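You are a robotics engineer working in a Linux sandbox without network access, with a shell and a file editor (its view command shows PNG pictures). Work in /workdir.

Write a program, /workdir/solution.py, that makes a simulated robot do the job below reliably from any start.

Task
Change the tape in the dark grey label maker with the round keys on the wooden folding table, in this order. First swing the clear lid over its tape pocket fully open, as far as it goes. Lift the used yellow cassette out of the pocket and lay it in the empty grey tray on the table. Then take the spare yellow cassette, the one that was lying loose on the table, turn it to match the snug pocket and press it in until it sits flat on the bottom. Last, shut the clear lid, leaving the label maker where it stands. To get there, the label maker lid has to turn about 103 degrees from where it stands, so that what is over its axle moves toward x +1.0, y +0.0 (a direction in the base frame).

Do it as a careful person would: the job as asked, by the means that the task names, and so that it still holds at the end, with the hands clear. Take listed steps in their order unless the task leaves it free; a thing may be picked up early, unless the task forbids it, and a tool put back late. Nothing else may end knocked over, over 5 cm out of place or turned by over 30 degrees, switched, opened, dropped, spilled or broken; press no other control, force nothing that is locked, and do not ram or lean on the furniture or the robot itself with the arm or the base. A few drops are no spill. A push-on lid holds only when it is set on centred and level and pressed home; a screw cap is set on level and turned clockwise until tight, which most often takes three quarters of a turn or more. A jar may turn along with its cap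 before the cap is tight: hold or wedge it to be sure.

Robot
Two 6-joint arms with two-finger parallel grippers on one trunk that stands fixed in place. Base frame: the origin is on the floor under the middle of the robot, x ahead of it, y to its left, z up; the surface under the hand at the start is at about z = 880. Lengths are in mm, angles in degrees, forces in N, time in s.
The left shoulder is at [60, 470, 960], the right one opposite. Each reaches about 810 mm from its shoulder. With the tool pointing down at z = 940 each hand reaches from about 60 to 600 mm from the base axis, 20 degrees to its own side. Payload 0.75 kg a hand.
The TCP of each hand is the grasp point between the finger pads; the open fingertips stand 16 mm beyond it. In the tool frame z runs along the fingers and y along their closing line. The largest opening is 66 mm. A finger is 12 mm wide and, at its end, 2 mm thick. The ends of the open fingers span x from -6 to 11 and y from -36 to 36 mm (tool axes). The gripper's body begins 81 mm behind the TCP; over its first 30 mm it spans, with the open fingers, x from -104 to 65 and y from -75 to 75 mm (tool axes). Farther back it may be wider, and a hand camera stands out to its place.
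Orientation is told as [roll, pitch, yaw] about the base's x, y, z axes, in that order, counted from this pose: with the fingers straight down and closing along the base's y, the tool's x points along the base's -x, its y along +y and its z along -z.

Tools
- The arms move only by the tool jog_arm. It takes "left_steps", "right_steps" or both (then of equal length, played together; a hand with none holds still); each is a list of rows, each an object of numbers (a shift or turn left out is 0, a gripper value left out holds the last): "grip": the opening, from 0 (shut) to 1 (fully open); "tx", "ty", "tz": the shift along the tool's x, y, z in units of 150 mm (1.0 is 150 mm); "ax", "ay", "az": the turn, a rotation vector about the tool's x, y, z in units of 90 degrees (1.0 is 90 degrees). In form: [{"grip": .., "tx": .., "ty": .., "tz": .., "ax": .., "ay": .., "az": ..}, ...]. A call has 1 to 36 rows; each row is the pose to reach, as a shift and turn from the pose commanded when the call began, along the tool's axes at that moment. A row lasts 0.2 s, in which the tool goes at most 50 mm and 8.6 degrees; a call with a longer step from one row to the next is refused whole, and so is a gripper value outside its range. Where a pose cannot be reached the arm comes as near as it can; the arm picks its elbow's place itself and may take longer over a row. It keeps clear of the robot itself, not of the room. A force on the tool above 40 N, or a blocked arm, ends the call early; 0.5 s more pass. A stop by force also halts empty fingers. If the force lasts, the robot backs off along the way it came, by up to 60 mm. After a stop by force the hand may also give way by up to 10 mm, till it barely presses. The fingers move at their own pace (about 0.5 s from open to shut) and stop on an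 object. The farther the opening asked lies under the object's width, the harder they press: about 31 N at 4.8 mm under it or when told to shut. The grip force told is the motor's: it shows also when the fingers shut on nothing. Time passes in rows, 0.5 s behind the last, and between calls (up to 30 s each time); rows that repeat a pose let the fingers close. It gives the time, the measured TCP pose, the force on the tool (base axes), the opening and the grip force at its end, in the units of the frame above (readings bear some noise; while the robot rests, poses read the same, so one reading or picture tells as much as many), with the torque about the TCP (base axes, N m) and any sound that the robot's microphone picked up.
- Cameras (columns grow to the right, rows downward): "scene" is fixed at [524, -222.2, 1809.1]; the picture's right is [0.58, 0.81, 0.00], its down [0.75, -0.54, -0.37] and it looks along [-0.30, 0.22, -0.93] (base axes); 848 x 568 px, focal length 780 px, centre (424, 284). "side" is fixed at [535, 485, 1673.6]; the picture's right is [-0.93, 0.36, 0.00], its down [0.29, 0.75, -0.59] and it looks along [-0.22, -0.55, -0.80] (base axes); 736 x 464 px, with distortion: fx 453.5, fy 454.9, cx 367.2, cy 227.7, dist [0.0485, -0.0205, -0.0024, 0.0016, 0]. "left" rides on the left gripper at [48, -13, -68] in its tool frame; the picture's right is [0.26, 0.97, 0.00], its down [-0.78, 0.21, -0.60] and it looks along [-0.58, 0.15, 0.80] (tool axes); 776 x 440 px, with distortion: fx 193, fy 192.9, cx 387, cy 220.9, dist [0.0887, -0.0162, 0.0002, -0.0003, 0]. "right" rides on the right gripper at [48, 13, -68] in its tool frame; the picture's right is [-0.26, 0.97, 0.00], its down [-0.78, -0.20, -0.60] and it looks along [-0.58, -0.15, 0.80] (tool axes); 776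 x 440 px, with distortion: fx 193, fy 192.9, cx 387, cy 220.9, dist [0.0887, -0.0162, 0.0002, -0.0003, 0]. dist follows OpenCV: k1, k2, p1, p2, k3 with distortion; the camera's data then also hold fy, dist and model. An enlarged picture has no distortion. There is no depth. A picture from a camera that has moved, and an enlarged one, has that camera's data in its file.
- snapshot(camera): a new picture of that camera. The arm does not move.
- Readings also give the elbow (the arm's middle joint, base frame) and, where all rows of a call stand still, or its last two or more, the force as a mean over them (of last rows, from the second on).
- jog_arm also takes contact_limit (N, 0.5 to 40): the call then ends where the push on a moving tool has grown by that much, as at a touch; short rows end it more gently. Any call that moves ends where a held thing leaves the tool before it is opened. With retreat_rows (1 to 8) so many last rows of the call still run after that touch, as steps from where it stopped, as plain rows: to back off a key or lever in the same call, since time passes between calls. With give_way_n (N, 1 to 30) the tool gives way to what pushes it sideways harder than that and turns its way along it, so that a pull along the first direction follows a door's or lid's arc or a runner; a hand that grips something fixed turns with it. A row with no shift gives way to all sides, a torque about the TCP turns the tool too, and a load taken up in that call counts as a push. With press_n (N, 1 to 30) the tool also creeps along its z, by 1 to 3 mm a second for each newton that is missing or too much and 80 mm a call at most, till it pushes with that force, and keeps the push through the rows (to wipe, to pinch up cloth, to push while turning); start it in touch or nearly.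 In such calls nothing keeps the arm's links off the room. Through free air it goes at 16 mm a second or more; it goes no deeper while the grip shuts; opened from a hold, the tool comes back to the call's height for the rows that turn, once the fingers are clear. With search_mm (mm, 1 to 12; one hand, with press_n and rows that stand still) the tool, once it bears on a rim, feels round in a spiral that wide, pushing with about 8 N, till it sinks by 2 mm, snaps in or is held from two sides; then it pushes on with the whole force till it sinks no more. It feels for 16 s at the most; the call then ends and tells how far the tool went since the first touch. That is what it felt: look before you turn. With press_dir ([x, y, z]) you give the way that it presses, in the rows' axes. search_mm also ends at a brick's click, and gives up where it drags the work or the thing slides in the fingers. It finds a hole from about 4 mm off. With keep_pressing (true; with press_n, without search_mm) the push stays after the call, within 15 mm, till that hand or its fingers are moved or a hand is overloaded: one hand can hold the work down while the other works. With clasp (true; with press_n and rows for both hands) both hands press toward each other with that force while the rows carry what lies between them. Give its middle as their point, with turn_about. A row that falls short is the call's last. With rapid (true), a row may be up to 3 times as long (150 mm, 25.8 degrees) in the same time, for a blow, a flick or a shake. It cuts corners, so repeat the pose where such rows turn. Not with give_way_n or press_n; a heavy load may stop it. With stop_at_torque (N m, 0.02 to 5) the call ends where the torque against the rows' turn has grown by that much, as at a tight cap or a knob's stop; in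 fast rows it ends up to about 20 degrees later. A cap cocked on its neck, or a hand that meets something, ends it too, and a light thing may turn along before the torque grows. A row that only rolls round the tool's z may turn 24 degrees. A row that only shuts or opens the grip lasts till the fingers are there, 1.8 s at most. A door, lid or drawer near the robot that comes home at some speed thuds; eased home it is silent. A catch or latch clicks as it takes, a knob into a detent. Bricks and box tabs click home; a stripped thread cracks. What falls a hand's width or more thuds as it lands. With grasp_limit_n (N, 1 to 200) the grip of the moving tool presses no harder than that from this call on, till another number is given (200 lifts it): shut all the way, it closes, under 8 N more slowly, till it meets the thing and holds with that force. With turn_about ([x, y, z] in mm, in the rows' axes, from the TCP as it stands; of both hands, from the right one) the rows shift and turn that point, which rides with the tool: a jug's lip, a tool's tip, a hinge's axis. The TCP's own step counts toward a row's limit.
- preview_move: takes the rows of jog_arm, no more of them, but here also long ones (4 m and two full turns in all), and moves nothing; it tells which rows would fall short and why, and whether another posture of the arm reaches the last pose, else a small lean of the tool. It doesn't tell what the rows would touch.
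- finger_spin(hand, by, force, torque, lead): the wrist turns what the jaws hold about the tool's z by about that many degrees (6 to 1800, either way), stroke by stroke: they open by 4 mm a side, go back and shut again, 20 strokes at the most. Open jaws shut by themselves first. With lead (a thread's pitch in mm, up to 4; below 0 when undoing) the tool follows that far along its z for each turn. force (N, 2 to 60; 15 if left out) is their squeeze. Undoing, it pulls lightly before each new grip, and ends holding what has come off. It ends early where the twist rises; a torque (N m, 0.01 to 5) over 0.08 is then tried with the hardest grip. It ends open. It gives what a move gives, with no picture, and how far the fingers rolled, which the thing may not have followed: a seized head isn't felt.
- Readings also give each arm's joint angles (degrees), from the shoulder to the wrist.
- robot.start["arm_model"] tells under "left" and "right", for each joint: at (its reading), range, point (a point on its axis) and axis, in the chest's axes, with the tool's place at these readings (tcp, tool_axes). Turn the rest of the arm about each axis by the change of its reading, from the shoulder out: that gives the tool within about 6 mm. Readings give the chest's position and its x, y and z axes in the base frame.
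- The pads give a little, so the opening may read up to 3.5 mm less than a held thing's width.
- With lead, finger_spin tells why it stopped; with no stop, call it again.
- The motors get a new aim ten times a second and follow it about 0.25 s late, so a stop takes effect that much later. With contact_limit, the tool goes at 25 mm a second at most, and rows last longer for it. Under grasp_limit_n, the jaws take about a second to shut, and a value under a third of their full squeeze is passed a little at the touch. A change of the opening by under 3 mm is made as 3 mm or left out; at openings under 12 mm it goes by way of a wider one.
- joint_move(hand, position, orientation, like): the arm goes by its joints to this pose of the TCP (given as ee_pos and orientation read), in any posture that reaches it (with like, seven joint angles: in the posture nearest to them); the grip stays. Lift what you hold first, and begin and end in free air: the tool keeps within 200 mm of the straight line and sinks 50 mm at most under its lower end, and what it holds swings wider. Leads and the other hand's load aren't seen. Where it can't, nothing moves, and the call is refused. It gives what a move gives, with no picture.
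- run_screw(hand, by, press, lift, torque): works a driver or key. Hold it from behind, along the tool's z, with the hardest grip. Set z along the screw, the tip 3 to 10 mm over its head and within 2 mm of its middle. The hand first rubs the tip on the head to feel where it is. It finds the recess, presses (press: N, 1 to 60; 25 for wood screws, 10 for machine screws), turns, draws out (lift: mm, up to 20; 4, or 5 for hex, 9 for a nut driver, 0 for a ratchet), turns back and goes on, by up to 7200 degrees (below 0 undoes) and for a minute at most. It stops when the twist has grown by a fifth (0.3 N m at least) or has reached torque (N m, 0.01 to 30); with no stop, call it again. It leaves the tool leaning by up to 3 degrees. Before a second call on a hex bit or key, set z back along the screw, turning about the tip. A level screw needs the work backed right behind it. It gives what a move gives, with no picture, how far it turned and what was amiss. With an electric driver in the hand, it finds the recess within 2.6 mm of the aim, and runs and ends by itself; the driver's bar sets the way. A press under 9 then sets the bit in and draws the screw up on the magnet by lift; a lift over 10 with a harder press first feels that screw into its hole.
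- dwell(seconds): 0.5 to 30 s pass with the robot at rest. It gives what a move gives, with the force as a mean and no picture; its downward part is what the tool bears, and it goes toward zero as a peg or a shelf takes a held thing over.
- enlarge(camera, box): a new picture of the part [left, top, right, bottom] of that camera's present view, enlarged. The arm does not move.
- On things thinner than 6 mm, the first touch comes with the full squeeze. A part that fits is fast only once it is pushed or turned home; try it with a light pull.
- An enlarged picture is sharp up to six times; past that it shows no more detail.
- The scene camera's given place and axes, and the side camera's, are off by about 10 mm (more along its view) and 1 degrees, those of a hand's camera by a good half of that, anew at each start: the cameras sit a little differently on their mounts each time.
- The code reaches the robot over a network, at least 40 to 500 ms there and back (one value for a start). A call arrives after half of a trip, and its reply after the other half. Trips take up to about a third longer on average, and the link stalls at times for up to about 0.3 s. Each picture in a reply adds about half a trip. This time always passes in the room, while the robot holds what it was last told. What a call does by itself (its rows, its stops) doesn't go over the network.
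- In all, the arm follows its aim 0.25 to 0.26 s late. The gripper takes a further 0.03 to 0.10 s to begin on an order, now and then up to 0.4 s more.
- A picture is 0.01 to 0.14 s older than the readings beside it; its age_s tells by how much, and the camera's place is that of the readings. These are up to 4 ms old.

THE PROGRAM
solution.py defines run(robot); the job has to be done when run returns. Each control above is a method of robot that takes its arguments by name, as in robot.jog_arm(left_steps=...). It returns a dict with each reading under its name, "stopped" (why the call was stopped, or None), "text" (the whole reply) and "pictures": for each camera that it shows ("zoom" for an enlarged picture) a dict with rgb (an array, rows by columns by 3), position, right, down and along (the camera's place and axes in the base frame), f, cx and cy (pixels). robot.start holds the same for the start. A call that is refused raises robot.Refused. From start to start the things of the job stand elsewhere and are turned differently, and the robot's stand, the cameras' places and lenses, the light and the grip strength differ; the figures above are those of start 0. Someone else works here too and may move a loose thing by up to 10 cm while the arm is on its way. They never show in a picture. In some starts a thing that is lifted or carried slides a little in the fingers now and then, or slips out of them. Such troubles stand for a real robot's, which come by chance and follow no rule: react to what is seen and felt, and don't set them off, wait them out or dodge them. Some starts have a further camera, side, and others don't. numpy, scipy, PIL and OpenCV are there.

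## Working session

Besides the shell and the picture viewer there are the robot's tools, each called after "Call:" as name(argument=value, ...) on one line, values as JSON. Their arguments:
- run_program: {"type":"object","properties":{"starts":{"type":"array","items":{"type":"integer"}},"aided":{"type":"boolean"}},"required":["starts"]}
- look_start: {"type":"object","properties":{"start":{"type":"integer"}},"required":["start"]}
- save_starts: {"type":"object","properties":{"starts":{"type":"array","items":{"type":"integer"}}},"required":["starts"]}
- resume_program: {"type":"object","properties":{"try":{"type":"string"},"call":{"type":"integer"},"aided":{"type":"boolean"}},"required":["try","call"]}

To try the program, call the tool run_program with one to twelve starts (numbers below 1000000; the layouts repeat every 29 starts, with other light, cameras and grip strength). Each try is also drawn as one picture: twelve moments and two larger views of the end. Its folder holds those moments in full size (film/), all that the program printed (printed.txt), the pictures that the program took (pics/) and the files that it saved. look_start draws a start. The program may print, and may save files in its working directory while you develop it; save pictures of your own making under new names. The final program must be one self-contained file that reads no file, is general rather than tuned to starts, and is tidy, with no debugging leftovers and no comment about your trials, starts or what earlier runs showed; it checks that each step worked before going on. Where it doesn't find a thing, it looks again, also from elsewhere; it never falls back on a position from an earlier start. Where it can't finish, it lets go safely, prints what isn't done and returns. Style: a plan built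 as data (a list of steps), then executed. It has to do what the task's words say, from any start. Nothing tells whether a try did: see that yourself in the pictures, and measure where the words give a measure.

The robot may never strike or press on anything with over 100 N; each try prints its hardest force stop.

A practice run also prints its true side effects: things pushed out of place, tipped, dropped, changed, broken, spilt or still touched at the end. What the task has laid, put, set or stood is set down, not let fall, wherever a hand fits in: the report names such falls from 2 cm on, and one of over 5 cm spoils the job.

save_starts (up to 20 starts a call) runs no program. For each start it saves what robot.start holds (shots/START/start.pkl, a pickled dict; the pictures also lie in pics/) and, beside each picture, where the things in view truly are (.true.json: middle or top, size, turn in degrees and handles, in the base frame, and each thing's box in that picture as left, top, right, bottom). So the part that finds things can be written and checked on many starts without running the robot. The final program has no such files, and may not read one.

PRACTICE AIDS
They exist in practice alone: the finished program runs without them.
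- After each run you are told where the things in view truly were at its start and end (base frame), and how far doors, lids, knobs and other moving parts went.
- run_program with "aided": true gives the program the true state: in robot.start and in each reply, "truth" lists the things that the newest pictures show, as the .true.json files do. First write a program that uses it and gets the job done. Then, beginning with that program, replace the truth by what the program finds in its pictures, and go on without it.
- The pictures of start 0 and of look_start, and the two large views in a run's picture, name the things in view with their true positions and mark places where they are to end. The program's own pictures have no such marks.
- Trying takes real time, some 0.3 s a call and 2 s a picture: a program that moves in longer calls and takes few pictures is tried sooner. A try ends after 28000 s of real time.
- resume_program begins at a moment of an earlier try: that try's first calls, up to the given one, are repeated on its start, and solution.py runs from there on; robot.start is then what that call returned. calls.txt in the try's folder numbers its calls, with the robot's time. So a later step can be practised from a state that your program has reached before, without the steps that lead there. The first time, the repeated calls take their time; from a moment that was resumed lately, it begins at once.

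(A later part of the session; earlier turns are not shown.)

```bash
cd /workdir/dev; cat p3.py
```

```text
# ---------------------------------------------------------------- ways to carry a cassette

GRIP_HEIGHT = 7.5
CARRY_HEIGHT = 58
SWING_HEIGHT = 120
FULL_STRETCH = 596
HAND = np.vstack([
    box((-20, 20), np.linspace(-75, 75, 7), (-81,)),
    box((42, 60), np.linspace(-24, 24, 3), (-62,)), box((65,), np.linspace(-24, 24, 3), (-81, -111)),
    box((-60, -82, -104), np.linspace(-21, 21, 3), (-81, -125))])
RESTS = [pose((x, y, 0)) @ yawed(yaw) for x, y, yaw in (
    (-195, 0, 0), (-195, -50, 0), (-195, 50, 0), (0, -140, 0), (0, -140, 90), (-120, 135, 0), (-120, 135, 90))]

Grasp = namedtuple("Grasp", "tool width")
GRASPS = [Grasp(aim((0, 0, GRIP_HEIGHT), heading, lean, spin), CASSETTE_SIZE[1 - heading // 90 % 2])
          for heading in (0, 90, 180, 270) for lean in (12, 22, 27, 31, 35) for spin in (0, 180)]
Transfer = namedtuple("Transfer", "cost arm grasp site target")


class Planner:
    """Chooses the arm, the grasp and, where needed, a resting place on the way."""

    def __init__(self, world):
        self.world = world

    def strain(self, arm, grasp, frame):
        """The cost and the joint angles of holding a cassette at the frame, or None."""
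        tool = frame @ grasp.tool
        stretch = max(arm.stretch(tool), arm.stretch(raised(tool, 30)))
        jaws = np.vstack([f for back in range(8, -50, -8) for f in fingers(grasp.width + 8, back)])
        hand = place(tool, HAND)
        room = self.world.headroom(hand).min()
        if stretch > FULL_STRETCH or room < 3 or self.world.headroom(place(tool, jaws)).min() < 1:
            return None
        joints = arm.inverse(tool)
        if joints is None or arm.leeway(joints) < 10 or arm.inverse(arm.above(tool, SWING_HEIGHT), joints) is None:
            return None
        shortfalls = vec((stretch - 545) / 18, (14 - room) / 4, (46 + self.world.level - hand[:, 2].min()) / 6,
                         (25 - arm.leeway(joints)) / 8, (place(tool, arm.wrist) - frame[:3, 3])[0] / 50,
                         (40 - joints[4]) / 12)
        return np.square(shortfalls.clip(0)).sum(), joints

    def way(self, arm, start, end, joints):
        """Tool poses that take a cassette from over one pose to over another, keeping it level."""
        start, end = (arm.above(tool, CARRY_HEIGHT + GRIP_HEIGHT + self.world.level - place(tool, TIP)[2])
                      for tool in (start, end))
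        change = arm.reach(end) - joints
        rough = arm.side * (change[5] - change[0])
        turn = rough + wrapped(yaw_of(end) - yaw_of(start) - rough)
        unturned = pose(place(end, TIP)) @ yawed(-turn) @ pose(-place(end, TIP)) @ end
        poses = []
        for share in np.linspace(0, 1, 9):
            tool = between(start, unturned, share)
            poses.append(pose(place(tool, TIP)) @ yawed(turn * share) @ pose(-place(tool, TIP)) @ tool)
        return poses, abs(turn)

    def passable(self, arm, grasp, poses, joints):
        load = np.vstack([HAND, place(inv(grasp.tool), box((-22, 22), (-30, 30), (0,)))])
        for tool in poses:
            joints = arm.inverse(tool, joints)
            if joints is None or arm.leeway(joints) < 6 or self.world.headroom(place(tool, load), 8).min() < 5:
                return False
        return True

    def best(self, source, site, targets, arms, grasps=GRASPS):
        """The easiest transfer from the source to one of the targets on the site, or None."""
        options = []
        for arm, grasp in itertools.product(arms, grasps):
            first = self.strain(arm, grasp, source)
            for target in targets if first else ():
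                last = self.strain(arm, grasp, self.world.frame(site) @ target)
                if last:
                    cost = first[0] + last[0] + abs(last[1] - first[1]).sum() / 150
                    cost += (norm(target[:2, 3]) / 20) ** 2 if site == "tray" else 0
                    options.append((Transfer(cost, arm, grasp, site, target), first[1]))
        for transfer, joints in sorted(options, key=lambda option: option[0].cost):
            ends = (frame @ transfer.grasp.tool for frame in (source, self.world.frame(site) @ transfer.target))
            try:
                poses, _ = self.way(transfer.arm, *ends, joints)
            except Failed:
                continue
            if self.passable(transfer.arm, transfer.grasp, poses, joints):
                return transfer
        return None

    def first_leg(self, source, site, targets, rests, grasps):
        """The next transfer: straight to a target, or else to the best of the resting places."""
        arms = self.world.arms.values()
        direct = self.best(source, site, targets, arms, grasps)
        legs = [(direct.cost, direct)] if direct else []
        if not direct or direct.cost > 10:
            for rest in rests():
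                there = self.best(source, "maker", [rest, rest @ yawed(180)], arms, grasps)
                onward = there and self.best(self.world.frame("maker") @ rest, site, targets, arms)
                if onward:
                    legs.append((10 + there.cost + onward.cost, there))
        if not legs:
            raise Failed("no hand can take the cassette there")
        return min(legs, key=lambda leg: leg[0])[1]


# ---------------------------------------------------------------- the job

IN_POCKET = [POCKET, POCKET @ yawed(180)]
IN_TRAY = [pose((0, y, TRAY_FLOOR)) @ yawed(yaw) for y in (0, -25, 25) for yaw in range(0, 360, 30)]
LID_TOP = 47.6


class Job:
    def __init__(self, robot):
        self.world = World(robot)
        self.planner = Planner(self.world)
        self.arms = list(self.world.arms.values())
        self.parked, self.calibrated, self.shunned = set(), set(), []
        self.seated = self.latched = False

    # -- getting about and looking

    def approach(self, arm, goal, opening):
        self.parked.discard(arm)
        if arm.opening != opening:
            arm.grip(opening)
        arm.swing_to(goal)

    def park(self, arm):
        if arm in self.parked:
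            return
        if arm.pushing is not None:
            arm.move(raised(arm.now, 12))
        low = self.world.level + SWING_HEIGHT + 15 - arm.tip[2]
        if low > 10:
            arm.move(arm.above(arm.now, min(low, 30)), arm.above(arm.now, low), pace=16)
        arm.swing_to(aim((170, arm.side * 270, self.world.level + 210), lean=15))
        self.parked.add(arm)

    def park_all(self):
        for arm in self.arms:
            self.park(arm)

    def viewpoints(self):
        """Cameras to look with, one after the other: the fixed ones, then the hands over the table."""
        self.park_all()
        yield from (camera for camera in ("scene", "side") if camera in self.world.lenses)
        for arm in self.arms:
            for y in (120, 330):
                self.approach(arm, aim((330, arm.side * y, self.world.level + 200), lean=5), FULL_OPENING)
                yield arm.hand
            self.park(arm)

    def locate(self, name, spreads=(LYING / 20, LYING)):
        """Measure where a thing is now; search for it if it is not where it was."""
        for camera in self.viewpoints():
            known = name in self.world.nodes
            if known and self.world.look(camera, name, spreads) or self.world.find(camera, name, spreads):
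                return
        raise Failed(f"the {name} is not to be seen")

    def see(self, arm, name, *more, **options):
        if not self.world.look(arm.hand, name, *more, **options):
            raise Failed(f"the {arm.hand} hand does not see the {name} where it was")

    def near_and_far(self):
        maker = self.world.frame("maker")[:3, 3]
        return sorted(self.arms, key=lambda arm: norm(arm.shoulder - maker) - 20 * arm.side)

    def survey(self):
        self.park_all()
        for arm in self.arms:
            for lean in (15, 30, 5):
                if arm not in self.calibrated:
                    arm.swing_to(aim((170 + 3 * abs(lean - 15), arm.side * 270, self.world.level + 210), lean=lean))
                    if self.world.calibrate(arm):
                        self.calibrated.add(arm)
        self.locate("maker")
        self.world.put("used", "maker", self.world.frame("maker") @ POCKET, LYING / 5)
        self.locate("tray")
        self.locate("spare")

    def surveyed(self):
        return len(self.calibrated) == 2 and {"maker", "tray", "spare"} <= self.world.nodes.keys()

    # -- the lid

    def lid_angle(self):
        for camera in ("scene", "side"):
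            angle = self.world.lid_angle(camera) if camera in self.world.lenses else None
            if angle is not None:
                return angle
        return None

    def at_lid(self, arm, angle, point, lean=45):
        """The pose with the fingertips at a point of the lid's frame, the hand off to its own side."""
        tip = place(pose(HINGE, (0, angle, 0)), vec(*point) * (1, arm.side, 1))
        return self.world.frame("maker") @ pose(tip, (0, -8, 0)) @ aim((0, 0, 0), -90 * arm.side, lean, 180)

    def hold_down(self, arm, force):
        def touch():
            return self.world.frame("maker") @ aim((-64, 20 * arm.side, 40.5), -55 * arm.side, 40, 90 * arm.side)

        self.approach(arm, arm.above(touch(), 100), 0)
        self.see(arm, "maker")
        arm.move(raised(touch(), 25))
        self.see(arm, "maker")
        arm.settle(raised(touch(), 4), within=2)
        arm.press(touch(), force)

    def pull_handle(self, arm, start, end):
        def grip(angle):
            return self.at_lid(arm, angle, HANDLE) @ pose((0, 0, 7))

        self.approach(arm, raised(grip(start), 60) @ pose((0, 0, -50)), 32)
        self.see(arm, "maker")
        arm.move(grip(start) @ pose((0, 0, -35)))
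        self.see(arm, "maker")
        arm.settle(grip(start))
        arm.grip(0)
        try:
            if not 4 < arm.width < 12:
                raise Failed("the fingers missed the lid's handle")
            for part in np.array_split(np.linspace(start, end, 13)[1:], 6):
                arm.move(*map(grip, part), pace=4, free=False)
            if arm.width < 4 or norm(arm.miss(grip(end))) > 15:
                raise Failed("the lid did not follow its handle")
        finally:
            arm.move(arm.now, free=False)
            arm.grip(18)
            arm.move(arm.now @ pose((0, 0, -30)))
        arm.move(pose((0, 75 * arm.side, 5)) @ arm.now)
        arm.grip(0)

    def open_lid(self, attempt):
        self.locate("maker")
        angle = (self.lid_angle() or 0) if attempt else 0
        arm, holder = self.near_and_far()
        self.hold_down(holder, 18 + 6 * attempt)
        if angle < 45:
            self.pull_handle(arm, max(angle, 0), 58)
            angle = 58
        else:
            self.approach(arm, raised(self.at_lid(arm, angle, (-75, 100, -25)), 40), 0)
            self.see(arm, "maker")
        arm.move(self.at_lid(arm, angle, (-75, 95, -25)), self.at_lid(arm, angle, (-75, 50, -25)))
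        sweep = np.linspace(min(angle, WIDE_OPEN - 5), WIDE_OPEN + 1 + 3 * attempt, 6)
        arm.move(*(self.at_lid(arm, a, (-75, 50, -5)) for a in sweep), pace=5, free=False)
        arm.move(self.at_lid(arm, WIDE_OPEN, (-75, 50, -25)), self.at_lid(arm, WIDE_OPEN, (-75, 105, -25)))
        self.park(arm)
        self.park(holder)

    def lid_is_open(self):
        return (self.lid_angle() or 0) > WIDE_OPEN - 2.6

    def shut_lid(self, attempt):
        self.locate("maker")
        angle = min(self.lid_angle() or 0, WIDE_OPEN)
        arm = self.near_and_far()[0]
        self.approach(arm, raised(self.at_lid(arm, angle, (-75, 105, 25), 50), 40), 0)
        self.see(arm, "maker")
        arm.move(self.at_lid(arm, angle, (-75, 100, 25), 50), self.at_lid(arm, angle, (-75, 50, 25), 50))
        arm.heard = ""
        sweep = np.linspace(angle, 5, 11)
        arm.move(*(self.at_lid(arm, a, (-73, 48, 5), min(30 + a / 3, 50)) for a in sweep), pace=6, free=False)
        self.see(arm, "maker")
        touch = self.at_lid(arm, 0, (-73, 48, LID_TOP - HINGE[2]), 30)
        for force in (6, 13, 20, 28):
            arm.press(touch, force)
            if "click" in arm.heard:
                break
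        self.latched = "click" in arm.heard or abs(arm.miss(touch)[2]) < 2
        self.park(arm)

    def lid_is_shut(self):
        return self.latched and (self.lid_angle() or 0) < 10

    # -- the cassettes

    def rests(self):
        maker = self.world.frame("maker")
        view = self.world.picture("scene", place(maker, box((-240, 110), (-210, 200), (0,))))
        for part in MAKER[-2:]:
            view.cover(place(self.world.relative("maker", "scene camera"), part.corners))
        return [rest for rest in RESTS if self.world.is_bare(view, maker @ rest)]

    def pick(self, name, arm, grasp):
        world = self.world
        planned = world.frame(name)
        self.approach(arm, arm.above(planned @ grasp.tool, SWING_HEIGHT), min(grasp.width + 16, FULL_OPENING))
        for height in (None, 32):
            if height:
                arm.move(arm.above(world.frame(name) @ grasp.tool, height))
            if world.nodes[name][0] == "maker":
                self.see(arm, "maker")
            self.see(arm, name)
            if not self.planner.strain(arm, grasp, world.frame(name)):
                raise Failed(f"the {name} cassette does not lie as it did")
        tool = world.frame(name) @ grasp.tool
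        arm.settle(raised(tool, 16), within=1.2)
        arm.move(tool, pace=5, free=False)
        if arm.miss(tool)[2] > 5:
            self.shunned.append(grasp)
            raise Failed(f"the fingers did not get down beside the {name} cassette")
        arm.grip(0)
        if abs(arm.width + 1 - grasp.width) > 4:
            arm.grip(FULL_OPENING)
            raise Failed(f"the fingers missed the {name} cassette")
        world.put(name, arm.hand, arm.now @ inv(grasp.tool), HELD)

    def check_hold(self, name, arm, grasp):
        if arm.width < grasp.width - 8:
            raise Failed(f"the {name} cassette slipped out of the fingers")
        self.world.look(arm.hand, name, (HELD / 2, HELD * 2), radius=0)

    def carry(self, name, transfer):
        world, (_, arm, grasp, site, target) = self.world, transfer

        def goal():
            return world.frame(site) @ target @ inv(world.relative(name, arm.hand))

        start = arm.now
        poses, _ = self.planner.way(arm, start, goal(), arm.posture)
        arm.move(raised(start, 30), poses[0], pace=8)
        self.check_hold(name, arm, grasp)
        arm.move(*poses[1:], pace=16)
        self.see(arm, site)
        self.check_hold(name, arm, grasp)
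        arm.settle(raised(goal(), 28), within=2)
        self.check_hold(name, arm, grasp)
        end = goal()
        arm.move(raised(end, -2), pace=5, free=False)
        if arm.miss(end)[2] > 4:
            raise Failed(f"the {name} cassette did not get down to its place")
        arm.grip(min(grasp.width + 16, FULL_OPENING))
        world.put(name, site, world.frame(site) @ target, LYING / 10)
        arm.move(raised(end, 30), pace=7)

    def bring(self, name, site, targets):
        """Take a cassette to one of the targets on a site, by way of a resting place if need be."""
        for _ in range(3):
            self.locate(site)
            self.locate(name)
            grasps = [grasp for grasp in GRASPS if not any(grasp is other for other in self.shunned)]
            transfer = self.planner.first_leg(self.world.frame(name), site, targets, self.rests, grasps)
            self.pick(name, transfer.arm, transfer.grasp)
            self.carry(name, transfer)
            self.shunned = []
            if any(transfer.target is target for target in targets):
                return

    def lies_in(self, name, site, half, floor):
        frame = self.world.relative(name, site)
        corners = place(frame, CASSETTE[0].corners)
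        return (abs(corners[:, :2]) < half).all() and abs(frame[2, 3] - floor) < 3 and tilt_of(frame) < 5

    def remove_used(self, attempt):
        self.bring("used", "tray", IN_TRAY)

    def used_is_in_tray(self):
        self.locate("tray")
        self.locate("used")
        return self.lies_in("used", "tray", (58, 88), TRAY_FLOOR)

    def insert_spare(self, attempt):
        self.bring("spare", "maker", IN_POCKET)

    def spare_is_in_pocket(self):
        self.locate("maker")
        self.locate("spare")
        return self.lies_in("spare", "maker", (34, 62), POCKET[2, 3])

    def seat_spare(self, attempt):
        world, arm = self.world, self.near_and_far()[0]

        def touch():
            top = place(world.relative("spare", "maker"), (0, 0, CASSETTE_SIZE[2] + 2))
            return world.frame("maker") @ aim(top, -45 * arm.side, 28, 180)

        self.approach(arm, arm.above(touch(), SWING_HEIGHT), 0)
        self.see(arm, "maker")
        arm.move(raised(touch(), 30))
        self.see(arm, "maker")
        arm.settle(raised(touch(), 4), within=2)
        arm.press(touch(), 10 + 7 * attempt)
        arm.move(touch(), arm.above(touch(), 50))
        self.see(arm, "maker")
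        self.see(arm, "spare", (TUMBLED / 8,))
        self.seated = self.lies_in("spare", "maker", (34, 62), POCKET[2, 3])
        self.park(arm)

    def spare_is_seated(self):
        return self.seated

    # -- when a step goes wrong

    def let_go(self):
        """Set down what a hand holds, and take both hands clear."""
        for name, (parent, _) in list(self.world.nodes.items()):
            if parent in self.world.arms and name in SHAPES:
                arm = self.world.arms[parent]
                if arm.width > 10:
                    drop = self.world.headroom(place(self.world.frame(name), CASSETTE[0].corners), 0).min()
                    arm.move(raised(arm.now, -drop - 2), pace=6, free=False)
                arm.grip(FULL_OPENING)
                self.world.put(name, "table", self.world.frame(name), TUMBLED)
        self.park_all()


Step = namedtuple("Step", "words do check tries")
PLAN = [
    Step("find the label maker, the tray and the spare cassette", lambda job, _: job.survey(), Job.surveyed, 2),
    Step("swing the lid fully open", Job.open_lid, Job.lid_is_open, 3),
    Step("lay the used cassette in the tray", Job.remove_used, Job.used_is_in_tray, 5),
    Step("put the spare cassette in the pocket", Job.insert_spare, Job.spare_is_in_pocket, 5),
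    Step("press the spare cassette flat", Job.seat_spare, Job.spare_is_seated, 3),
    Step("shut the lid", Job.shut_lid, Job.lid_is_shut, 3),
]


def carry_out(robot, job, step):
    for attempt in range(step.tries):
        try:
            step.do(job, attempt)
            if step.check(job):
                return True
            print(f"{step.words}: the check says that it is not done")
        except (Failed, robot.Refused) as trouble:
            print(f"{step.words}: {trouble}")
        try:
            job.let_go()
        except (Failed, robot.Refused) as trouble:
            print(f"letting go: {trouble}")
    return False


def run(robot):
    job = Job(robot)
    for number, step in enumerate(PLAN):
        if not carry_out(robot, job, step):
            print("Not done:", "; ".join(rest.words for rest in PLAN[number:]))
            return
    print("The tape is changed and the lid is shut.")
```

```bash
cd /workdir/dev; cat harness.py; cat replay.py; cat pics.py; cat lag.py; cat ../runs/010_start1/log.txt | head -120
```

```text
# ======================= dev harness
import pickle, traceback, sys
np.set_printoptions(precision=1, suppress=True, linewidth=200)
LOG = []
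def log(*a): LOG.append(' '.join(str(x) for x in a).replace('np.float64', ''))
class Recorder:
    def __init__(s, robot):
        s._r = robot; s.start = robot.start; s.Refused = robot.Refused; s.calls = [('start', {}, dict(robot.start))]; s.T = {}
        s._note(robot.start)
    def _note(s, r):
        for t in r.get('truth') or []: s.T[t['name']] = t
    def __getattr__(s, name):
        def call(**k):
            try: r = getattr(s._r, name)(**k)
            except s.Refused as e:
                s.calls.append((name, k, 'refused:' + str(e))); raise
            s.calls.append((name, k, dict(r))); s._note(r); return r
        return call
    def truth(s):
        T = s.T
        if not T: return ''
        g = lambda n, k: T.get(n, {}).get(k); i = lambda v: [int(x) for x in v] if v else None
        c = lambda n: f"{i(g(n,'centre'))} {g(n,'yaw')} t{g(n,'tilt')}"
        return f"| lid {g('label maker lid','now')} bay {i(g('label maker tape bay','top'))} {g('label maker tape bay','yaw')} t{g('label maker','tilt')} U{c('label tape cassette')} S{c('spare tape cassette')}".replace('.0 ', ' ').replace(', ', ',')
def _wrap(cls, name, after):
    f = getattr(cls, name)
    def g(self, *a, **k):
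        try: r = f(self, *a, **k)
        except Exception as e:
            log(len(REC.calls) - 1, '!!', name, repr(e)); raise
        after(self, r, *a, **k); return r
    setattr(cls, name, g)
def _arm(tag):
    def after(a, r, *args, **k):
        w = JOB[0].world; rep = REC.calls[-1][2]
        goal = args[0] if tag in ('press', 'swing_to') else args[-1]
        tip = place(inv(w.frame('maker')), a.tip) if 'maker' in w.nodes else a.tip
        log(len(REC.calls) - 1, tag, a.hand[0], tip, f'e{a.miss(goal)}' if tag != 'grip' else f'w{a.width}', f"F{np.array(rep[a.hand + '_ft_force']).round()}", rep.get('heard') or '', REC.truth())
    return after
for _n in ('move', 'press', 'grip', 'swing_to'): _wrap(Arm, _n, _arm(_n))
_misses = View.misses
def _m(self, edges, frame):
    r = _misses(self, edges, frame); self.lastmiss = r; return r
View.misses = _m
_edges = View.edges
def _e(self, *a):
    r = _edges(self, *a); self.lastn = len(r.found); return r
View.edges = _e
def _obs(w, r, view, name, parts, guess=None, *a, **k):
    m = getattr(view, 'lastmiss', np.zeros(0)); F = w.frame(name); par = w.nodes.get(name, (None,))[0]
    rel = inv(GRASP[0].tool @ w.relative(name, par)) if par in w.arms and name in SHAPES else None
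    log(len(REC.calls) - 1, '  obs', view.camera, name, 'OK' if r else 'no', '' if guess is None else 'guess', f'{(abs(m) < .7).sum()}/{len(m)}/{view.lastn}', F[:3, 3], round(yaw_of(F), 1), f't{tilt_of(F):.1f}', '' if rel is None else f'hold {rel[:3,3]} {turn_of(rel)}')
_wrap(World, 'observe', _obs)
_wrap(World, 'lid_angle', lambda w, r, c: log(len(REC.calls) - 1, '  lid', c, r, REC.truth()))
GRASP = [None]
def _leg(p, t, *a, **k):
    GRASP[0] = t.grasp; z = t.grasp.tool[:3, 2]
    log('  plan', t.arm.hand, 'cost', round(t.cost, 1), 'head', round(np.degrees(np.arctan2(z[1], z[0]))), 'lean', round(tilt_of(t.grasp.tool)), 'spin', 180 * (t.grasp.tool[2, 0] > 0), t.site, t.target[:3, 3], round(yaw_of(t.target)))
_wrap(Planner, 'first_leg', _leg)
JOB = [None]
_init = Job.__init__
def _i(self, robot): JOB[0] = self; _init(self, robot)
Job.__init__ = _i
_carry = carry_out
def carry_out(robot, job, step):
    log('==', step.words); return _carry(robot, job, step)
_run = run
def run(robot):
    global REC
    REC = Recorder(robot); LOG.clear()
    try: _run(REC)
    except Exception: traceback.print_exc(file=sys.stdout)
    finally:
        if not globals().get('REPLAY'):
            pickle.dump(REC.calls, open('calls.pkl', 'wb')); open('log.txt', 'w').write('\n'.join(LOG) + '\n')
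import sys,pickle
src=''.join(open(f).read() for f in('p1.py','p2.py','p3.py','harness.py')); open('/tmp/built.py','w').write(src)
REPLAY=True
exec(compile(src,'/tmp/built.py','exec'))
class End(BaseException): pass
class Replay:
    class Refused(Exception): pass
    def __init__(s,C,stop=None): s.C=C; s.i=0; s.start=C[0][2]; s.stop=stop or len(C)
    def __getattr__(s,name):
        def call(**k):
            s.i+=1
            if s.i>=s.stop or s.C[s.i][0]!=name: raise End(f'{s.i} {name}')
            r=s.C[s.i][2]
            if isinstance(r,str): raise s.Refused(r)
            return r
        return call
def replay(folder,stop=None):
    C=pickle.load(open(folder+'/calls.pkl','rb'))
    try: run(Replay(C,stop))
    except End as e: log('replay ends',e)
    return JOB[0],C
if __name__=='__main__':
    replay(sys.argv[1]); print('\n'.join(LOG))
import sys,pickle,cv2,numpy as np
from vis import sheet
C=pickle.load(open(sys.argv[1]+'/calls.pkl','rb'))
P=[(i,k['camera'],r['pictures']['zoom']['rgb']) for i,(n,k,r) in enumerate(C) if n=='enlarge' and not isinstance(r,str)]
if len(sys.argv)<3: print([(i,c) for i,c,_ in P]); sys.exit()
ims=[]
for i,c,im in P:
    if str(i) in sys.argv[4:]:
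        im=im.copy(); cv2.putText(im,f'{i} {c}',(5,25),0,.9,(255,0,0),2); ims.append(im)
sheet(ims,int(sys.argv[2]),int(sys.argv[3]))
exec(open('p1.py').read())
import pickle,sys
np.set_printoptions(precision=2,suppress=True,linewidth=200,formatter={'float':lambda x:f'{x:5.1f}'})
C=pickle.load(open(sys.argv[1]+'/calls.pkl','rb')); h=sys.argv[2]
class R: start=C[0][2]
a=Arm(R,h,Belief()); cmd=a.forward(a.joints); q0=a.joints
for n,k,r in C[1:]:
    if isinstance(r,str) or h+'_ee_pos' not in r: continue
    if n=='joint_move' and k['hand']==h: cmd=pose(k['position'],Rotation.from_euler('xyz',k['orientation'],degrees=True).as_rotvec(degrees=True))@FINGERS_DOWN
    elif n=='jog_arm' and h+'_steps' in k:
        s=k[h+'_steps'][-1]; cmd=cmd@pose([150*s.get(x,0) for x in('tx','ty','tz')],[90*s.get(x,0) for x in('ax','ay','az')])
    elif n!='dwell': continue
    a.read(r); qc=a.inverse(cmd,a.joints)
    if qc is None: print('no ik'); continue
    print(f"{n[:3]} {r['clock']:5.1f} d{qc-q0} e{a.joints-qc} p{a.forward(a.joints)[:3,3]-cmd[:3,3]} s{a.stretch(cmd):.0f} F{np.array(r[h+'_ft_force'])}",r['stopped'] or ''); q0=qc
== find the label maker, the tray and the spare cassette
1 swing_to l [ 170.   268.3 1086.4] e[ 0.  -1.7 -3.6] F[ 3. -9.  8.]  | lid -0 bay [460,50,896] -90 t0 U[460,50,905] -90 t0 S[317,235,889] 39 t0
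2 swing_to r [ 170.5 -267.8 1086.2] e[ 0.5  2.2 -3.8] F[4. 9. 8.]  | lid -0 bay [460,50,896] -90 t0 U[460,50,905] -90 t0 S[317,235,889] 39 t0
3 swing_to l [ 169.7  268.9 1085.4] e[-0.3 -1.1 -4.6] F[ 3. -8.  7.]  | lid -0 bay [460,50,896] -90 t0 U[460,50,905] -90 t0 S[317,235,889] 39 t0
4 grip l [ 169.5  269.  1085.8] w31.8 F[ 2. -6.  5.]  | lid -0 bay [460,50,896] -90 t0 U[460,50,905] -90 t0 S[317,235,889] 39 t0
5   obs left left OK  282/282/418 [ 169.2  268.7 1102. ] 0.0 t14.4 
6 grip l [ 169.   268.9 1085.7] w65.8 F[-1. -1.  1.]  | lid -0 bay [460,50,896] -90 t0 U[460,50,905] -90 t0 S[317,235,889] 39 t0
7   obs left left OK  268/268/319 [ 168.6  268.5 1101.7] 0.0 t14.3 
8 swing_to r [ 169.5 -268.8 1085.4] e[-0.5  1.2 -4.6] F[3. 6. 4.]  | lid -0 bay [460,50,896] -90 t0 U[460,50,905] -90 t0 S[317,235,889] 39 t0
9 grip r [ 169.8 -268.6 1085.6] w30.1 F[0. 7. 5.]  | lid -0 bay [460,50,896] -90 t0 U[460,50,905] -90 t0 S[317,235,889] 39 t0
10   obs right right OK  278/278/375 [ 169.2 -268.  1102.1] 0.1 t14.6 
11 grip r [ 169.9 -268.8 1085.5] w65.9 F[0. 4. 0.]  | lid -0 bay [460,50,896] -90 t0 U[460,50,905] -90 t0 S[317,235,889] 39 t0
12   obs right right OK  262/262/308 [ 169.2 -268.2 1102. ] 0.1 t14.6 
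14   obs scene maker OK  766/867/979 [462.9  49.2 880.3] -0.2 t0.0 
16   obs scene tray OK  307/311/323 [ 318.6 -238.4  880.4] 58.8 t0.1 
18   obs scene spare OK  96/102/111 [317.3 235.  880.3] -50.9 t0.0 
== swing the lid fully open
19   obs scene maker OK  712/829/979 [458.3  50.5 880.4] -0.1 t0.0 
20 grip r [-288.2 -320.   205. ] w0.0 F[0. 7. 5.]  | lid -0 bay [460,50,896] -90 t0 U[460,50,905] -90 t0 S[317,235,889] 39 t0
21 swing_to r [-90.6 -58.1 131.5] e[-3.2 -3.2 -9. ] F[ -9. -12.  -3.]  | lid -0 bay [460,50,896] -90 t0 U[460,50,905] -90 t0 S[317,235,889] 39 t0
22   obs right maker OK  589/636/804 [460.6  53.6 881.4] 0.3 t0.0 
23 move r [-63.  -21.8  63.1] e[ 1.  -1.8 -2.3] F[-10. -14.   0.]  | lid -0 bay [460,50,896] -90 t0 U[460,50,905] -90 t0 S[317,235,889] 39 t0
24   obs right maker OK  389/412/557 [460.6  53.5 881.4] 0.2 t0.0 
25 move r [-65.5 -22.6  41.3] e[-1.5 -2.6 -3.2] F[2. 2. 7.]  | lid -0 bay [460,50,896] -90 t0 U[460,50,905] -90 t0 S[317,235,889] 39 t0
26 move r [-64.5 -19.4  42.6] e[-0.5  0.6 -1.9] F[-10. -13.   1.]  | lid -0 bay [460,50,896] -90 t0 U[460,50,905] -90 t0 S[317,235,889] 39 t0
27 move r [-64.1 -19.3  43.6] e[-0.1  0.7 -0.9] F[ 1. -0. -8.]  | lid -0 bay [460,50,896] -90 t0 U[460,50,905] -90 t0 S[317,235,889] 39 t0
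28 !! press Failed('the right arm was stopped: stopped in row 9 (right hand): the force on the tool passed its limit at 40 N (the readings are from after the stop); the commanded pose is now the measured one')
29 move r [-86.1 -52.4 148.8] e[-0.6 -1.  13.8] F[10. 15.  1.]  | lid -0 bay [460,50,896] -90 t0 U[460,50,905] -90 t0 S[317,235,889] 39 t0
30 swing_to r [-290.4 -318.6  205.7] e[ 1.5  3.8 -4.2] F[ 5. 10.  5.]  | lid -0 bay [460,50,896] -90 t0 U[460,50,905] -90 t0 S[317,235,889] 39 t0
31   obs scene maker OK  713/829/979 [460.3  53.5 881.4] 0.2 t0.0 
32   obs scene maker OK  715/834/979 [460.2  53.7 881.4] 0.2 t0.0 
32   lid scene 56.0 | lid -0 bay [460,50,896] -90 t0 U[460,50,905] -90 t0 S[317,235,889] 39 t0
33 swing_to r [-90.8 -57.7 131. ] e[-3.2 -2.9 -9.5] F[-10. -13.  -3.]  | lid -0 bay [460,50,896] -90 t0 U[460,50,905] -90 t0 S[317,235,889] 39 t0
34   obs right maker OK  556/613/788 [460.4  53.6 881.5] 0.4 t0.0 
35 move r [-64.1 -18.1  67.4] e[-0.1  1.9  1.9] F[-3. -4.  3.]  | lid -0 bay [460,50,896] -90 t0 U[460,50,905] -90 t0 S[317,235,889] 39 t0
36   obs right maker OK  415/429/566 [460.4  53.7 881.5] 0.2 t0.0 
37 move r [-63.6 -19.5  45. ] e[0.4 0.5 0.5] F[2. 3. 7.]  | lid -0 bay [460,50,896] -90 t0 U[460,50,905] -90 t0 S[317,235,889] 39 t0
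38 !! press Failed('the right arm was stopped: stopped in row 9 (right hand): the force on the tool passed its limit at 42 N (the readings are from after the stop); the commanded pose is now the measured one')
39 move r [-86.3 -52.8 138.4] e[-0.3  0.3  3.4] F[ 9. 16.  0.]  | lid -0 bay [459,49,896] -90 t0 U[459,49,905] -90 t0 S[317,235,889] 39 t0
40 swing_to r [-290.6 -318.6  205.8] e[ 0.7  4.2 -4.1] F[ 4. 10.  5.]  | lid -0 bay [459,49,896] -90 t0 U[459,49,905] -90 t0 S[317,235,889] 39 t0
41   obs scene maker OK  713/832/979 [459.6  52.8 881.4] 0.2 t0.0 
42   obs scene maker OK  709/831/979 [459.5  52.9 881.4] 0.2 t0.1 
42   lid scene 56.0 | lid -0 bay [459,49,896] -90 t0 U[459,49,905] -90 t0 S[317,235,889] 39 t0
43 swing_to r [-91.3 -57.6 131.2] e[-3.8 -2.9 -9.3] F[-10. -13.  -3.]  | lid -0 bay [459,49,896] -90 t0 U[459,49,905] -90 t0 S[317,235,889] 39 t0
44   obs right maker OK  566/614/788 [459.3  52.6 881.3] 0.3 t0.1 
45 move r [-63.  -21.8  66.3] e[ 1.  -1.7  0.8] F[ -9. -13.   1.]  | lid -0 bay [459,49,896] -90 t0 U[459,49,905] -90 t0 S[317,235,889] 39 t0
46   obs right maker OK  412/429/570 [459.2  52.5 881.3] 0.2 t0.1 
47 move r [-62.4 -19.9  44.6] e[1.6 0.1 0.2] F[3. 2. 6.]  | lid -0 bay [459,49,896] -90 t0 U[459,49,905] -90 t0 S[317,235,889] 39 t0
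48 !! press Failed('the right arm was stopped: stopped in row 8 (right hand): the force on the tool passed its limit at 42 N (the readings are from after the stop); the commanded pose is now the measured one')
49 move r [-84.8 -54.1 136.2] e[1.5 0.3 1.2] F[ 9. 15.  0.]  | lid -0 bay [458,47,896] -90 t0 U[458,48,905] -90 t0 S[317,235,889] 39 t0
50 swing_to r [-289.6 -317.9  206.2] e[ 0.4  3.9 -3.8] F[ 5. 10.  6.]  | lid -0 bay [458,47,896] -90 t0 U[458,48,905] -90 t0 S[317,235,889] 39 t0
```

```bash
cd /workdir/dev; python lag.py ../runs/010_start1 right | sed -n 8,40p; python - <<'E'
import pickle
C=pickle.load(open('../runs/010_start1/calls.pkl','rb'))
for i in (27,28,38,48):
    n,k,r=C[i]; print(i,n,r['text'][:900]); print()
print(C[28][1])
E
python pics.py ../runs/010_start1; ls ../runs; cat x3.py
```

```text
jog  29.5 d[  0.2   1.5   3.1  -0.4  -2.9   0.3] e[ -0.0  -0.0   0.5  -0.2  -0.3   0.3] p[ -0.2  -1.7  -2.5] s484 F[  2.0   1.8   6.8] 
jog  30.6 d[ -0.1   0.1  -1.5   0.4   0.1  -0.1] e[  0.1   0.3   1.1  -0.2  -0.1   0.5] p[ -3.0  -4.1 -10.7] s489 F[ -9.7 -13.3   1.1] 
jog  31.8 d[ -0.1  -2.6   0.7   0.0  -0.0  -0.1] e[  0.2   2.9   0.3  -0.6   0.1   0.7] p[ -1.7  -1.5 -31.5] s486 F[  0.7  -0.1  -8.3] 
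jog  34.5 d[ -0.1   6.1   2.6   0.1   2.4  -0.4] e[  0.1  -3.1  -2.4   0.0  -2.2   0.3] p[ 11.3  18.7  51.1] s478 F[ -1.4  -2.5   0.5] stopped in row 9 (right hand): the force on the tool passed its limit at 40 N (the readings are from after the stop); the commanded pose is now the measured one
jog  37.0 d[  0.1 -13.5  -1.9   0.3  13.0  -0.3] e[  0.0  -3.2   0.3  -0.3  -4.1   0.7] p[  4.2   6.3  37.4] s484 F[ 10.2  15.3   1.2] 
joi  39.0 d[ 17.9 -44.6  23.7 -13.9  50.7 -18.3] e[ -0.3   1.2  -0.1   0.2  -0.4   0.3] p[  1.6   3.9  -4.1] s399 F[  4.6   9.9   4.6] 
joi  42.0 d[-17.8  41.7 -22.9  13.5 -54.4  19.3] e[  0.2   0.3   0.7  -0.5   0.6   0.2] p[ -3.0  -2.8  -9.0] s482 F[ -9.6 -12.9  -3.0] 
jog  44.8 d[ -0.3  11.3  -4.1   0.9  -8.5  -1.1] e[  0.2   0.3   0.7  -0.2  -0.0   0.7] p[ -2.9  -1.7  -8.1] s494 F[ -2.9  -4.2   3.2] 
jog  47.0 d[ -0.0   1.3   2.8  -1.0  -3.4   1.4] e[  0.1   0.4   0.0   0.2   0.2   0.1] p[ -1.7   0.2  -4.2] s486 F[  2.2   2.7   7.3] 
jog  49.5 d[  0.1   4.8   3.0  -0.3   3.9  -1.2] e[  0.1  -4.2  -2.9  -0.3  -3.2   1.3] p[ 15.5  25.3  67.3] s476 F[ -1.6  -2.3  -0.5] stopped in row 9 (right hand): the force on the tool passed its limit at 42 N (the readings are from after the stop); the commanded pose is now the measured one
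jog  51.9 d[  0.1 -12.3  -2.3   0.8  13.3  -0.5] e[  0.0  -4.5  -0.1  -0.4  -5.0   1.3] p[  6.7  10.1  52.7] s483 F[  8.9  15.7   0.3] 
joi  53.8 d[ 17.8 -46.8  23.5 -13.8  49.1 -18.2] e[ -0.2   1.1  -0.1   0.4  -0.5  -0.1] p[  0.9   4.3  -4.1] s399 F[  3.8  10.0   5.2] 
joi  56.9 d[-17.8  41.5 -22.7  13.5 -54.4  19.3] e[  0.1   0.2   0.9   0.0   0.4  -0.2] p[ -3.6  -2.8  -8.9] s481 F[ -9.7 -12.8  -3.1] 
jog  59.7 d[ -0.2  11.1  -3.7   0.2  -8.7  -0.4] e[ -0.1   0.1   1.2   0.0  -0.0  -0.1] p[ -2.3  -4.6  -9.0] s492 F[ -8.6 -12.7   0.9] 
jog  61.9 d[  0.3   1.5   2.6  -0.7  -3.3   0.8] e[ -0.2   0.4  -0.1   0.0   0.2   0.0] p[  1.9  -1.7  -3.4] s484 F[  2.8   2.3   6.0] 
jog  64.1 d[  0.1   5.9   3.7  -0.1   5.3  -1.0] e[ -0.2  -5.5  -3.6  -0.1  -4.1   1.1] p[ 22.9  31.7  84.3] s472 F[ -1.3  -1.7  -1.1] stopped in row 8 (right hand): the force on the tool passed its limit at 42 N (the readings are from after the stop); the commanded pose is now the measured one
jog  66.4 d[  0.1 -11.9  -2.9   0.5  13.7  -0.5] e[ -0.3  -5.9  -0.2  -0.4  -6.4   1.2] p[ 12.2  12.9  68.7] s482 F[  8.9  15.0   0.1] 
joi  68.4 d[ 17.5 -48.1  22.9 -13.3  47.6 -18.3] e[ -0.0   1.1  -0.1   0.2  -0.2   0.5] p[  0.5   4.0  -3.7] s399 F[  5.0   9.6   5.8] 
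27 jog_arm clock: 31.8
left_ee_pos: [168.7, 268.8, 1102.1]
left_orientation: [1.0, -14.2, -0.2]
left_ft_force: [-0.5, -0.8, 0.7]
left_moment: [0.03, -0.06, 0.04]
left_width: 65.8
left_finger_force: 0.2
left_joint angles: [73.8, -27.2, 0.0, 109.2, -13.9, 94.7, 72.1]
left_elbow: [36.9, 550.9, 1254.0]
right_ee_pos: [392.6, 18.0, 928.3]
right_orientation: [37.5, -3.6, -32.1]
right_ft_force: [0.7, -0.1, -8.3]
right_moment: [0.38, -0.12, 0.01]
right_width: 0.0
right_finger_force: 13.5
right_joint angles: [56.4, 27.4, 0.0, 84.6, -3.7, 30.5, 89.7]
right_elbow: [166.1, -311.0, 1199.2]
right joints allow a turn about the tool's z of: [80.0, -260.0]
chest position: [0.1, -0.1, 960.0]
chest axes: [[1.0, 0.0, 0.0], [0.0, 1.0, 0.0], [0.0, 0.0, 1.0]]

28 jog_arm clock: 34.5
left_ee_pos: [168.7, 268.8, 1102.1]
left_orientation: [1.0, -14.2, -0.2]
left_ft_force: [0.6, -1.0, -0.1]
left_moment: [-0.02, -0.02, 0.0]
left_width: 65.8
left_finger_force: 0.0
left_joint angles: [73.8, -27.2, 0.0, 109.2, -13.9, 94.7, 72.1]
left_elbow: [36.9, 550.9, 1254.0]
right_ee_pos: [392.8, 17.5, 926.0]
right_orientation: [37.2, -3.5, -31.8]
right_ft_force: [-1.4, -2.5, 0.5]
right_moment: [-0.01, 0.14, -0.04]
right_width: 0.0
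right_finger_force: 13.5
right_joint angles: [56.2, 27.5, 0.0, 84.8, -3.1, 30.4, 89.0]
right_elbow: [166.1, -311.0, 1199.2]
right joints allow a turn about the tool's z of: [80.0, -260.0]
chest position: [0.1, -0.1, 960.0]
chest axes: [[1.0, 0.0, 0.0001], [0.0, 1.0, 0.0], [-0.0001, 0.0, 1.0]]
stops so far: 1, the hardest at 40 N
stopped in row 9 (right hand): the force on the tool passed its limit at 40 N (the readings are from after the stop); th

38 jog_arm clock: 49.5
left_ee_pos: [168.7, 268.8, 1102.1]
left_orientation: [1.0, -14.2, -0.2]
left_ft_force: [-0.7, -0.2, -0.1]
left_moment: [0.01, -0.07, -0.01]
left_width: 65.8
left_finger_force: 0.1
left_joint angles: [73.7, -27.2, 0.0, 109.2, -13.9, 94.7, 72.1]
left_elbow: [36.2, 550.9, 1254.1]
right_ee_pos: [392.5, 15.8, 926.0]
right_orientation: [36.8, -3.7, -32.1]
right_ft_force: [-1.6, -2.3, -0.5]
right_moment: [-0.08, 0.17, -0.07]
right_width: 0.0
right_finger_force: 14.2
right_joint angles: [56.3, 27.4, 0.0, 84.8, -3.7, 31.0, 89.6]
right_elbow: [166.1, -310.9, 1198.9]
right joints allow a turn about the tool's z of: [80.0, -260.0]
chest position: [0.0, -0.1, 960.0]
chest axes: [[1.0, 0.0, 0.0001], [0.0, 1.0, 0.0], [-0.0001, 0.0, 1.0]]
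stops so far: 2, the hardest at 42 N
stopped in row 9 (right hand): the force on the tool passed its limit at 42 N (the readings are from after the stop);

48 jog_arm clock: 64.1
left_ee_pos: [168.6, 268.8, 1102.2]
left_orientation: [1.0, -14.2, -0.2]
left_ft_force: [1.2, -0.3, 0.0]
left_moment: [-0.02, -0.02, 0.01]
left_width: 65.8
left_finger_force: 0.0
left_joint angles: [73.7, -27.2, 0.0, 109.2, -13.9, 94.7, 72.1]
left_elbow: [36.2, 550.9, 1254.1]
right_ee_pos: [391.4, 13.6, 926.1]
right_orientation: [36.5, -3.7, -32.0]
right_ft_force: [-1.3, -1.7, -1.1]
right_moment: [0.04, 0.21, -0.05]
right_width: 0.0
right_finger_force: 13.6
right_joint angles: [56.2, 27.1, 0.0, 85.1, -3.6, 31.3, 89.4]
right_elbow: [165.0, -311.9, 1199.8]
right joints allow a turn about the tool's z of: [80.0, -260.0]
chest position: [0.1, -0.1, 960.0]
chest axes: [[1.0, 0.0, 0.0], [0.0, 1.0, 0.0], [0.0, 0.0, 1.0]]
stops so far: 3, the hardest at 42 N
stopped in row 8 (right hand): the force on the tool passed its limit at 42 N (the readings are from after the stop); the comma

{'right_steps': [{'tx': 0.01630422895720623, 'ty': -0.17702618524094305, 'tz': 0.16350581761535524, 'ax': 0.043895778342282206, 'ay': 0.0021348903146169917, 'az': -0.0017308698841868185, 'grip': 0.0}, {'tx': 0.018934510660414693, 'ty': -0.22132509066195857, 'tz': 0.1884007251536938, 'ax': 0.05530217252108715, 'ay': 0.0028137963350270846, 'az': -0.00228457833619251, 'grip': 0.0}, {'tx': 0.02157500797932092, 'ty': -0.26585008840011826, 'tz': 0.21258513332128662, 'ax': 0.06670794888204341, 'ay': 0.003504722370363073, 'az': -0.002836581881814106, 'grip': 0.0}, {'tx': 0.024225383851620944, 'ty': -0.31058970550615944, 'tz': 0.23605699509315778, 'ax': 0.07811309688517433, 'ay': 0.004207697008356068, 'az': -0.0033867730314896477,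 'grip': 0.0}, {'tx': 0.026885297771693028, 'ty': -0.35553245233860026, 'tz': 0.2588144516550566, 'ax': 0.08951760592923282, 'ay': 0.004922748440820657, 'az': -0.003935044175963156, 'grip': 0.0}, {'tx': 0.029554405826609884, 'ty': -0.400666825704778, 'tz': 0.2808558324913247, 'ax': 0.10092146535077431, 'ay': 0.00564990446670521, 'az': -0.004481287574975659, 'grip': 0.0}, {'tx': 0.032232360734080506, 'ty': -0.4459813120009532, 'tz': 0.30217965541956043, 'ax': 0.11232466442322281, 'ay': 0.006389192495044373, 'az': -0.005025395345919414, 'grip': 0.0}, {'tx': 0.03491881188236827, 'ty': -0.4914643903504937, 'tz': 0.3227846265720958, 'ax': 0.1237271923559242, 'ay': 0.007140639547810992, 'az': -0.005567259452442329, 'grip': 0.0}, {'tx': 0.03491881188236827, 'ty': -0.4914643903504937, 'tz': 0.3227846265720958, 'ax': 0.1237271923559242, 'ay': 0.007140639547810992, 'az': -0.005567259452442329, 'grip': 0.0}]}
[(5, 'left'), (7, 'left'), (10, 'right'), (12, 'right'), (13, 'scene'), (14, 'scene'), (15, 'scene'), (16, 'scene'), (17, 'scene'), (18, 'scene'), (19, 'scene'), (22, 'right'), (24, 'right'), (31, 'scene'), (32, 'scene'), (34, 'right'), (36, 'right'), (41, 'scene'), (42, 'scene'), (44, 'right'), (46, 'right')]
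002_start0
003_start0
004_start0
005_start1
005_start6
006_start1
006_start10
006_start13
006_start16
006_start7
006_start9
007_start0
008_start0
009_start0
010_start1


def park(arm): arm.swing_to(aim((170, arm.side * 270, 1090), lean=15))
def shot(w, cam='scene'):
    w.picture(cam, place(w.frame('maker'), box((-170, 130), (-140, 200), (0, 150))))
def rel(w, a):
    return place(inv(w.frame('maker')), a.tip)
def run(robot):
    w = World(robot)
    def say(tag, a):
        r = a.reply; extra = {k: v for k, v in r.items() if not k.startswith(('left', 'right', 'chest')) and k not in ('text', 'truth', 'pictures', 'clock') and v}
        print(tag, rel(w, a), 'F', r[a.hand + '_ft_force'], a.width, robot.truth(), extra or '')
    for a in w.arms.values(): park(a)
    for a in w.arms.values(): w.calibrate(a)
    w.find('maker', vec(450, 30, 880), 250, np.arange(-60, 61, 6))
    M = lambda: w.frame('maker')
    a, b = sorted(w.arms.values(), key=lambda a: -a.side * (M()[1, 3] + 25)); s = a.side
    def bar(angle, up=0):
        p = place(pose(HINGE, (0, angle, 0)), HANDLE)
        return M() @ pose(p + (0, 0, up), (0, -8, 0)) @ aim((0, 0, 0), -90 * s, 45, 180) @ pose((0, 0, 7))
    hold = lambda up: M() @ aim((-63, -20 * s, 40.5 + up), 55 * s, 40, -90 * s)
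    b.grip(0, 20); b.swing_to(hold(90)); print(w.look(b.hand, 'maker'), w.last)
    b.move(hold(25)); print(w.look(b.hand, 'maker'), w.last)
    b.move(hold(5), pace=6); print('err', b.tip - place(hold(5), TIP), b.settle(hold(5), 2))
    b.press(20, keep_pressing=True); say('pressed', b); print(b.reply['text'][:200])
    a.grip(32); a.swing_to(bar(0, 70) @ pose((0, 0, -50))); print(w.look(a.hand, 'maker'), w.last)
    a.move(bar(0) @ pose((0, 0, -35))); print(w.look(a.hand, 'maker'), w.last)
    a.move(bar(0), pace=6); print('err', a.tip - place(bar(0), TIP), a.settle(bar(0)))
    a.grip(0, 25); say('gripped', a); shot(w)
    prev = 0
    for angle in (5, 10, 15, 20, 30, 40, 50, 60):
        a.move(*[bar(t) for t in np.linspace(prev, angle, 3)[1:]], pace=5, free=False); prev = angle
        say(f'{angle} e{a.tip - place(bar(angle), TIP)}', a)
    a.grip(18); a.move(a.now @ pose((0, 0, -30))); say('out', a)
    def peg(angle, off, y=50, radius=75, lean=45):
        p = place(pose(HINGE, (0, angle, 0)), (-radius, y * s, off))
        return M() @ pose(p, (0, -8, 0)) @ aim((0, 0, 0), -85 * s, lean, 180)
    a.move(pose((0, 75 * s, 5)) @ a.now); a.grip(0, 20); shot(w, a.hand)
    a.move(peg(60, -25, 95), peg(60, -25)); say('under', a); shot(w)
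    for angle in (80, 95, 105, 110):
        a.move(peg(angle, -5), pace=6, free=False); say(f'peg {angle}', a)
    shot(w)
    a.move(peg(105, -25), peg(105, -25, 100)); say('clear', a); shot(w, a.hand)
    b.read(robot.dwell(seconds=0.5)); b.command = b.forward(b.joints); b.move(hold(60), free=False); say('unheld', b); park(b); park(a); shot(w); shot(w, 'side')
    print(w.look('scene', 'maker'), w.last)
    a.swing_to(peg(105, 20, 110, 130)); print(w.look(a.hand, 'maker'), w.last)
    a.move(peg(105, 25, 100), peg(105, 25)); say('behind', a); shot(w)
    for angle in (100, 80, 60, 40, 20, 10, 3):
        a.move(peg(angle, 5, lean=45 if angle > 30 else 35), pace=6, free=False); say(f'close {angle}', a)
    shot(w, a.hand)
    a.press(12); say('press', a); print(a.reply['text'][:200])
    a.press(22); say('press', a)
    a.command = a.forward(a.joints); a.move(peg(0, 40, lean=35), free=False); shot(w, a.hand); park(a); shot(w); shot(w, 'side'); print(robot.truth())
```

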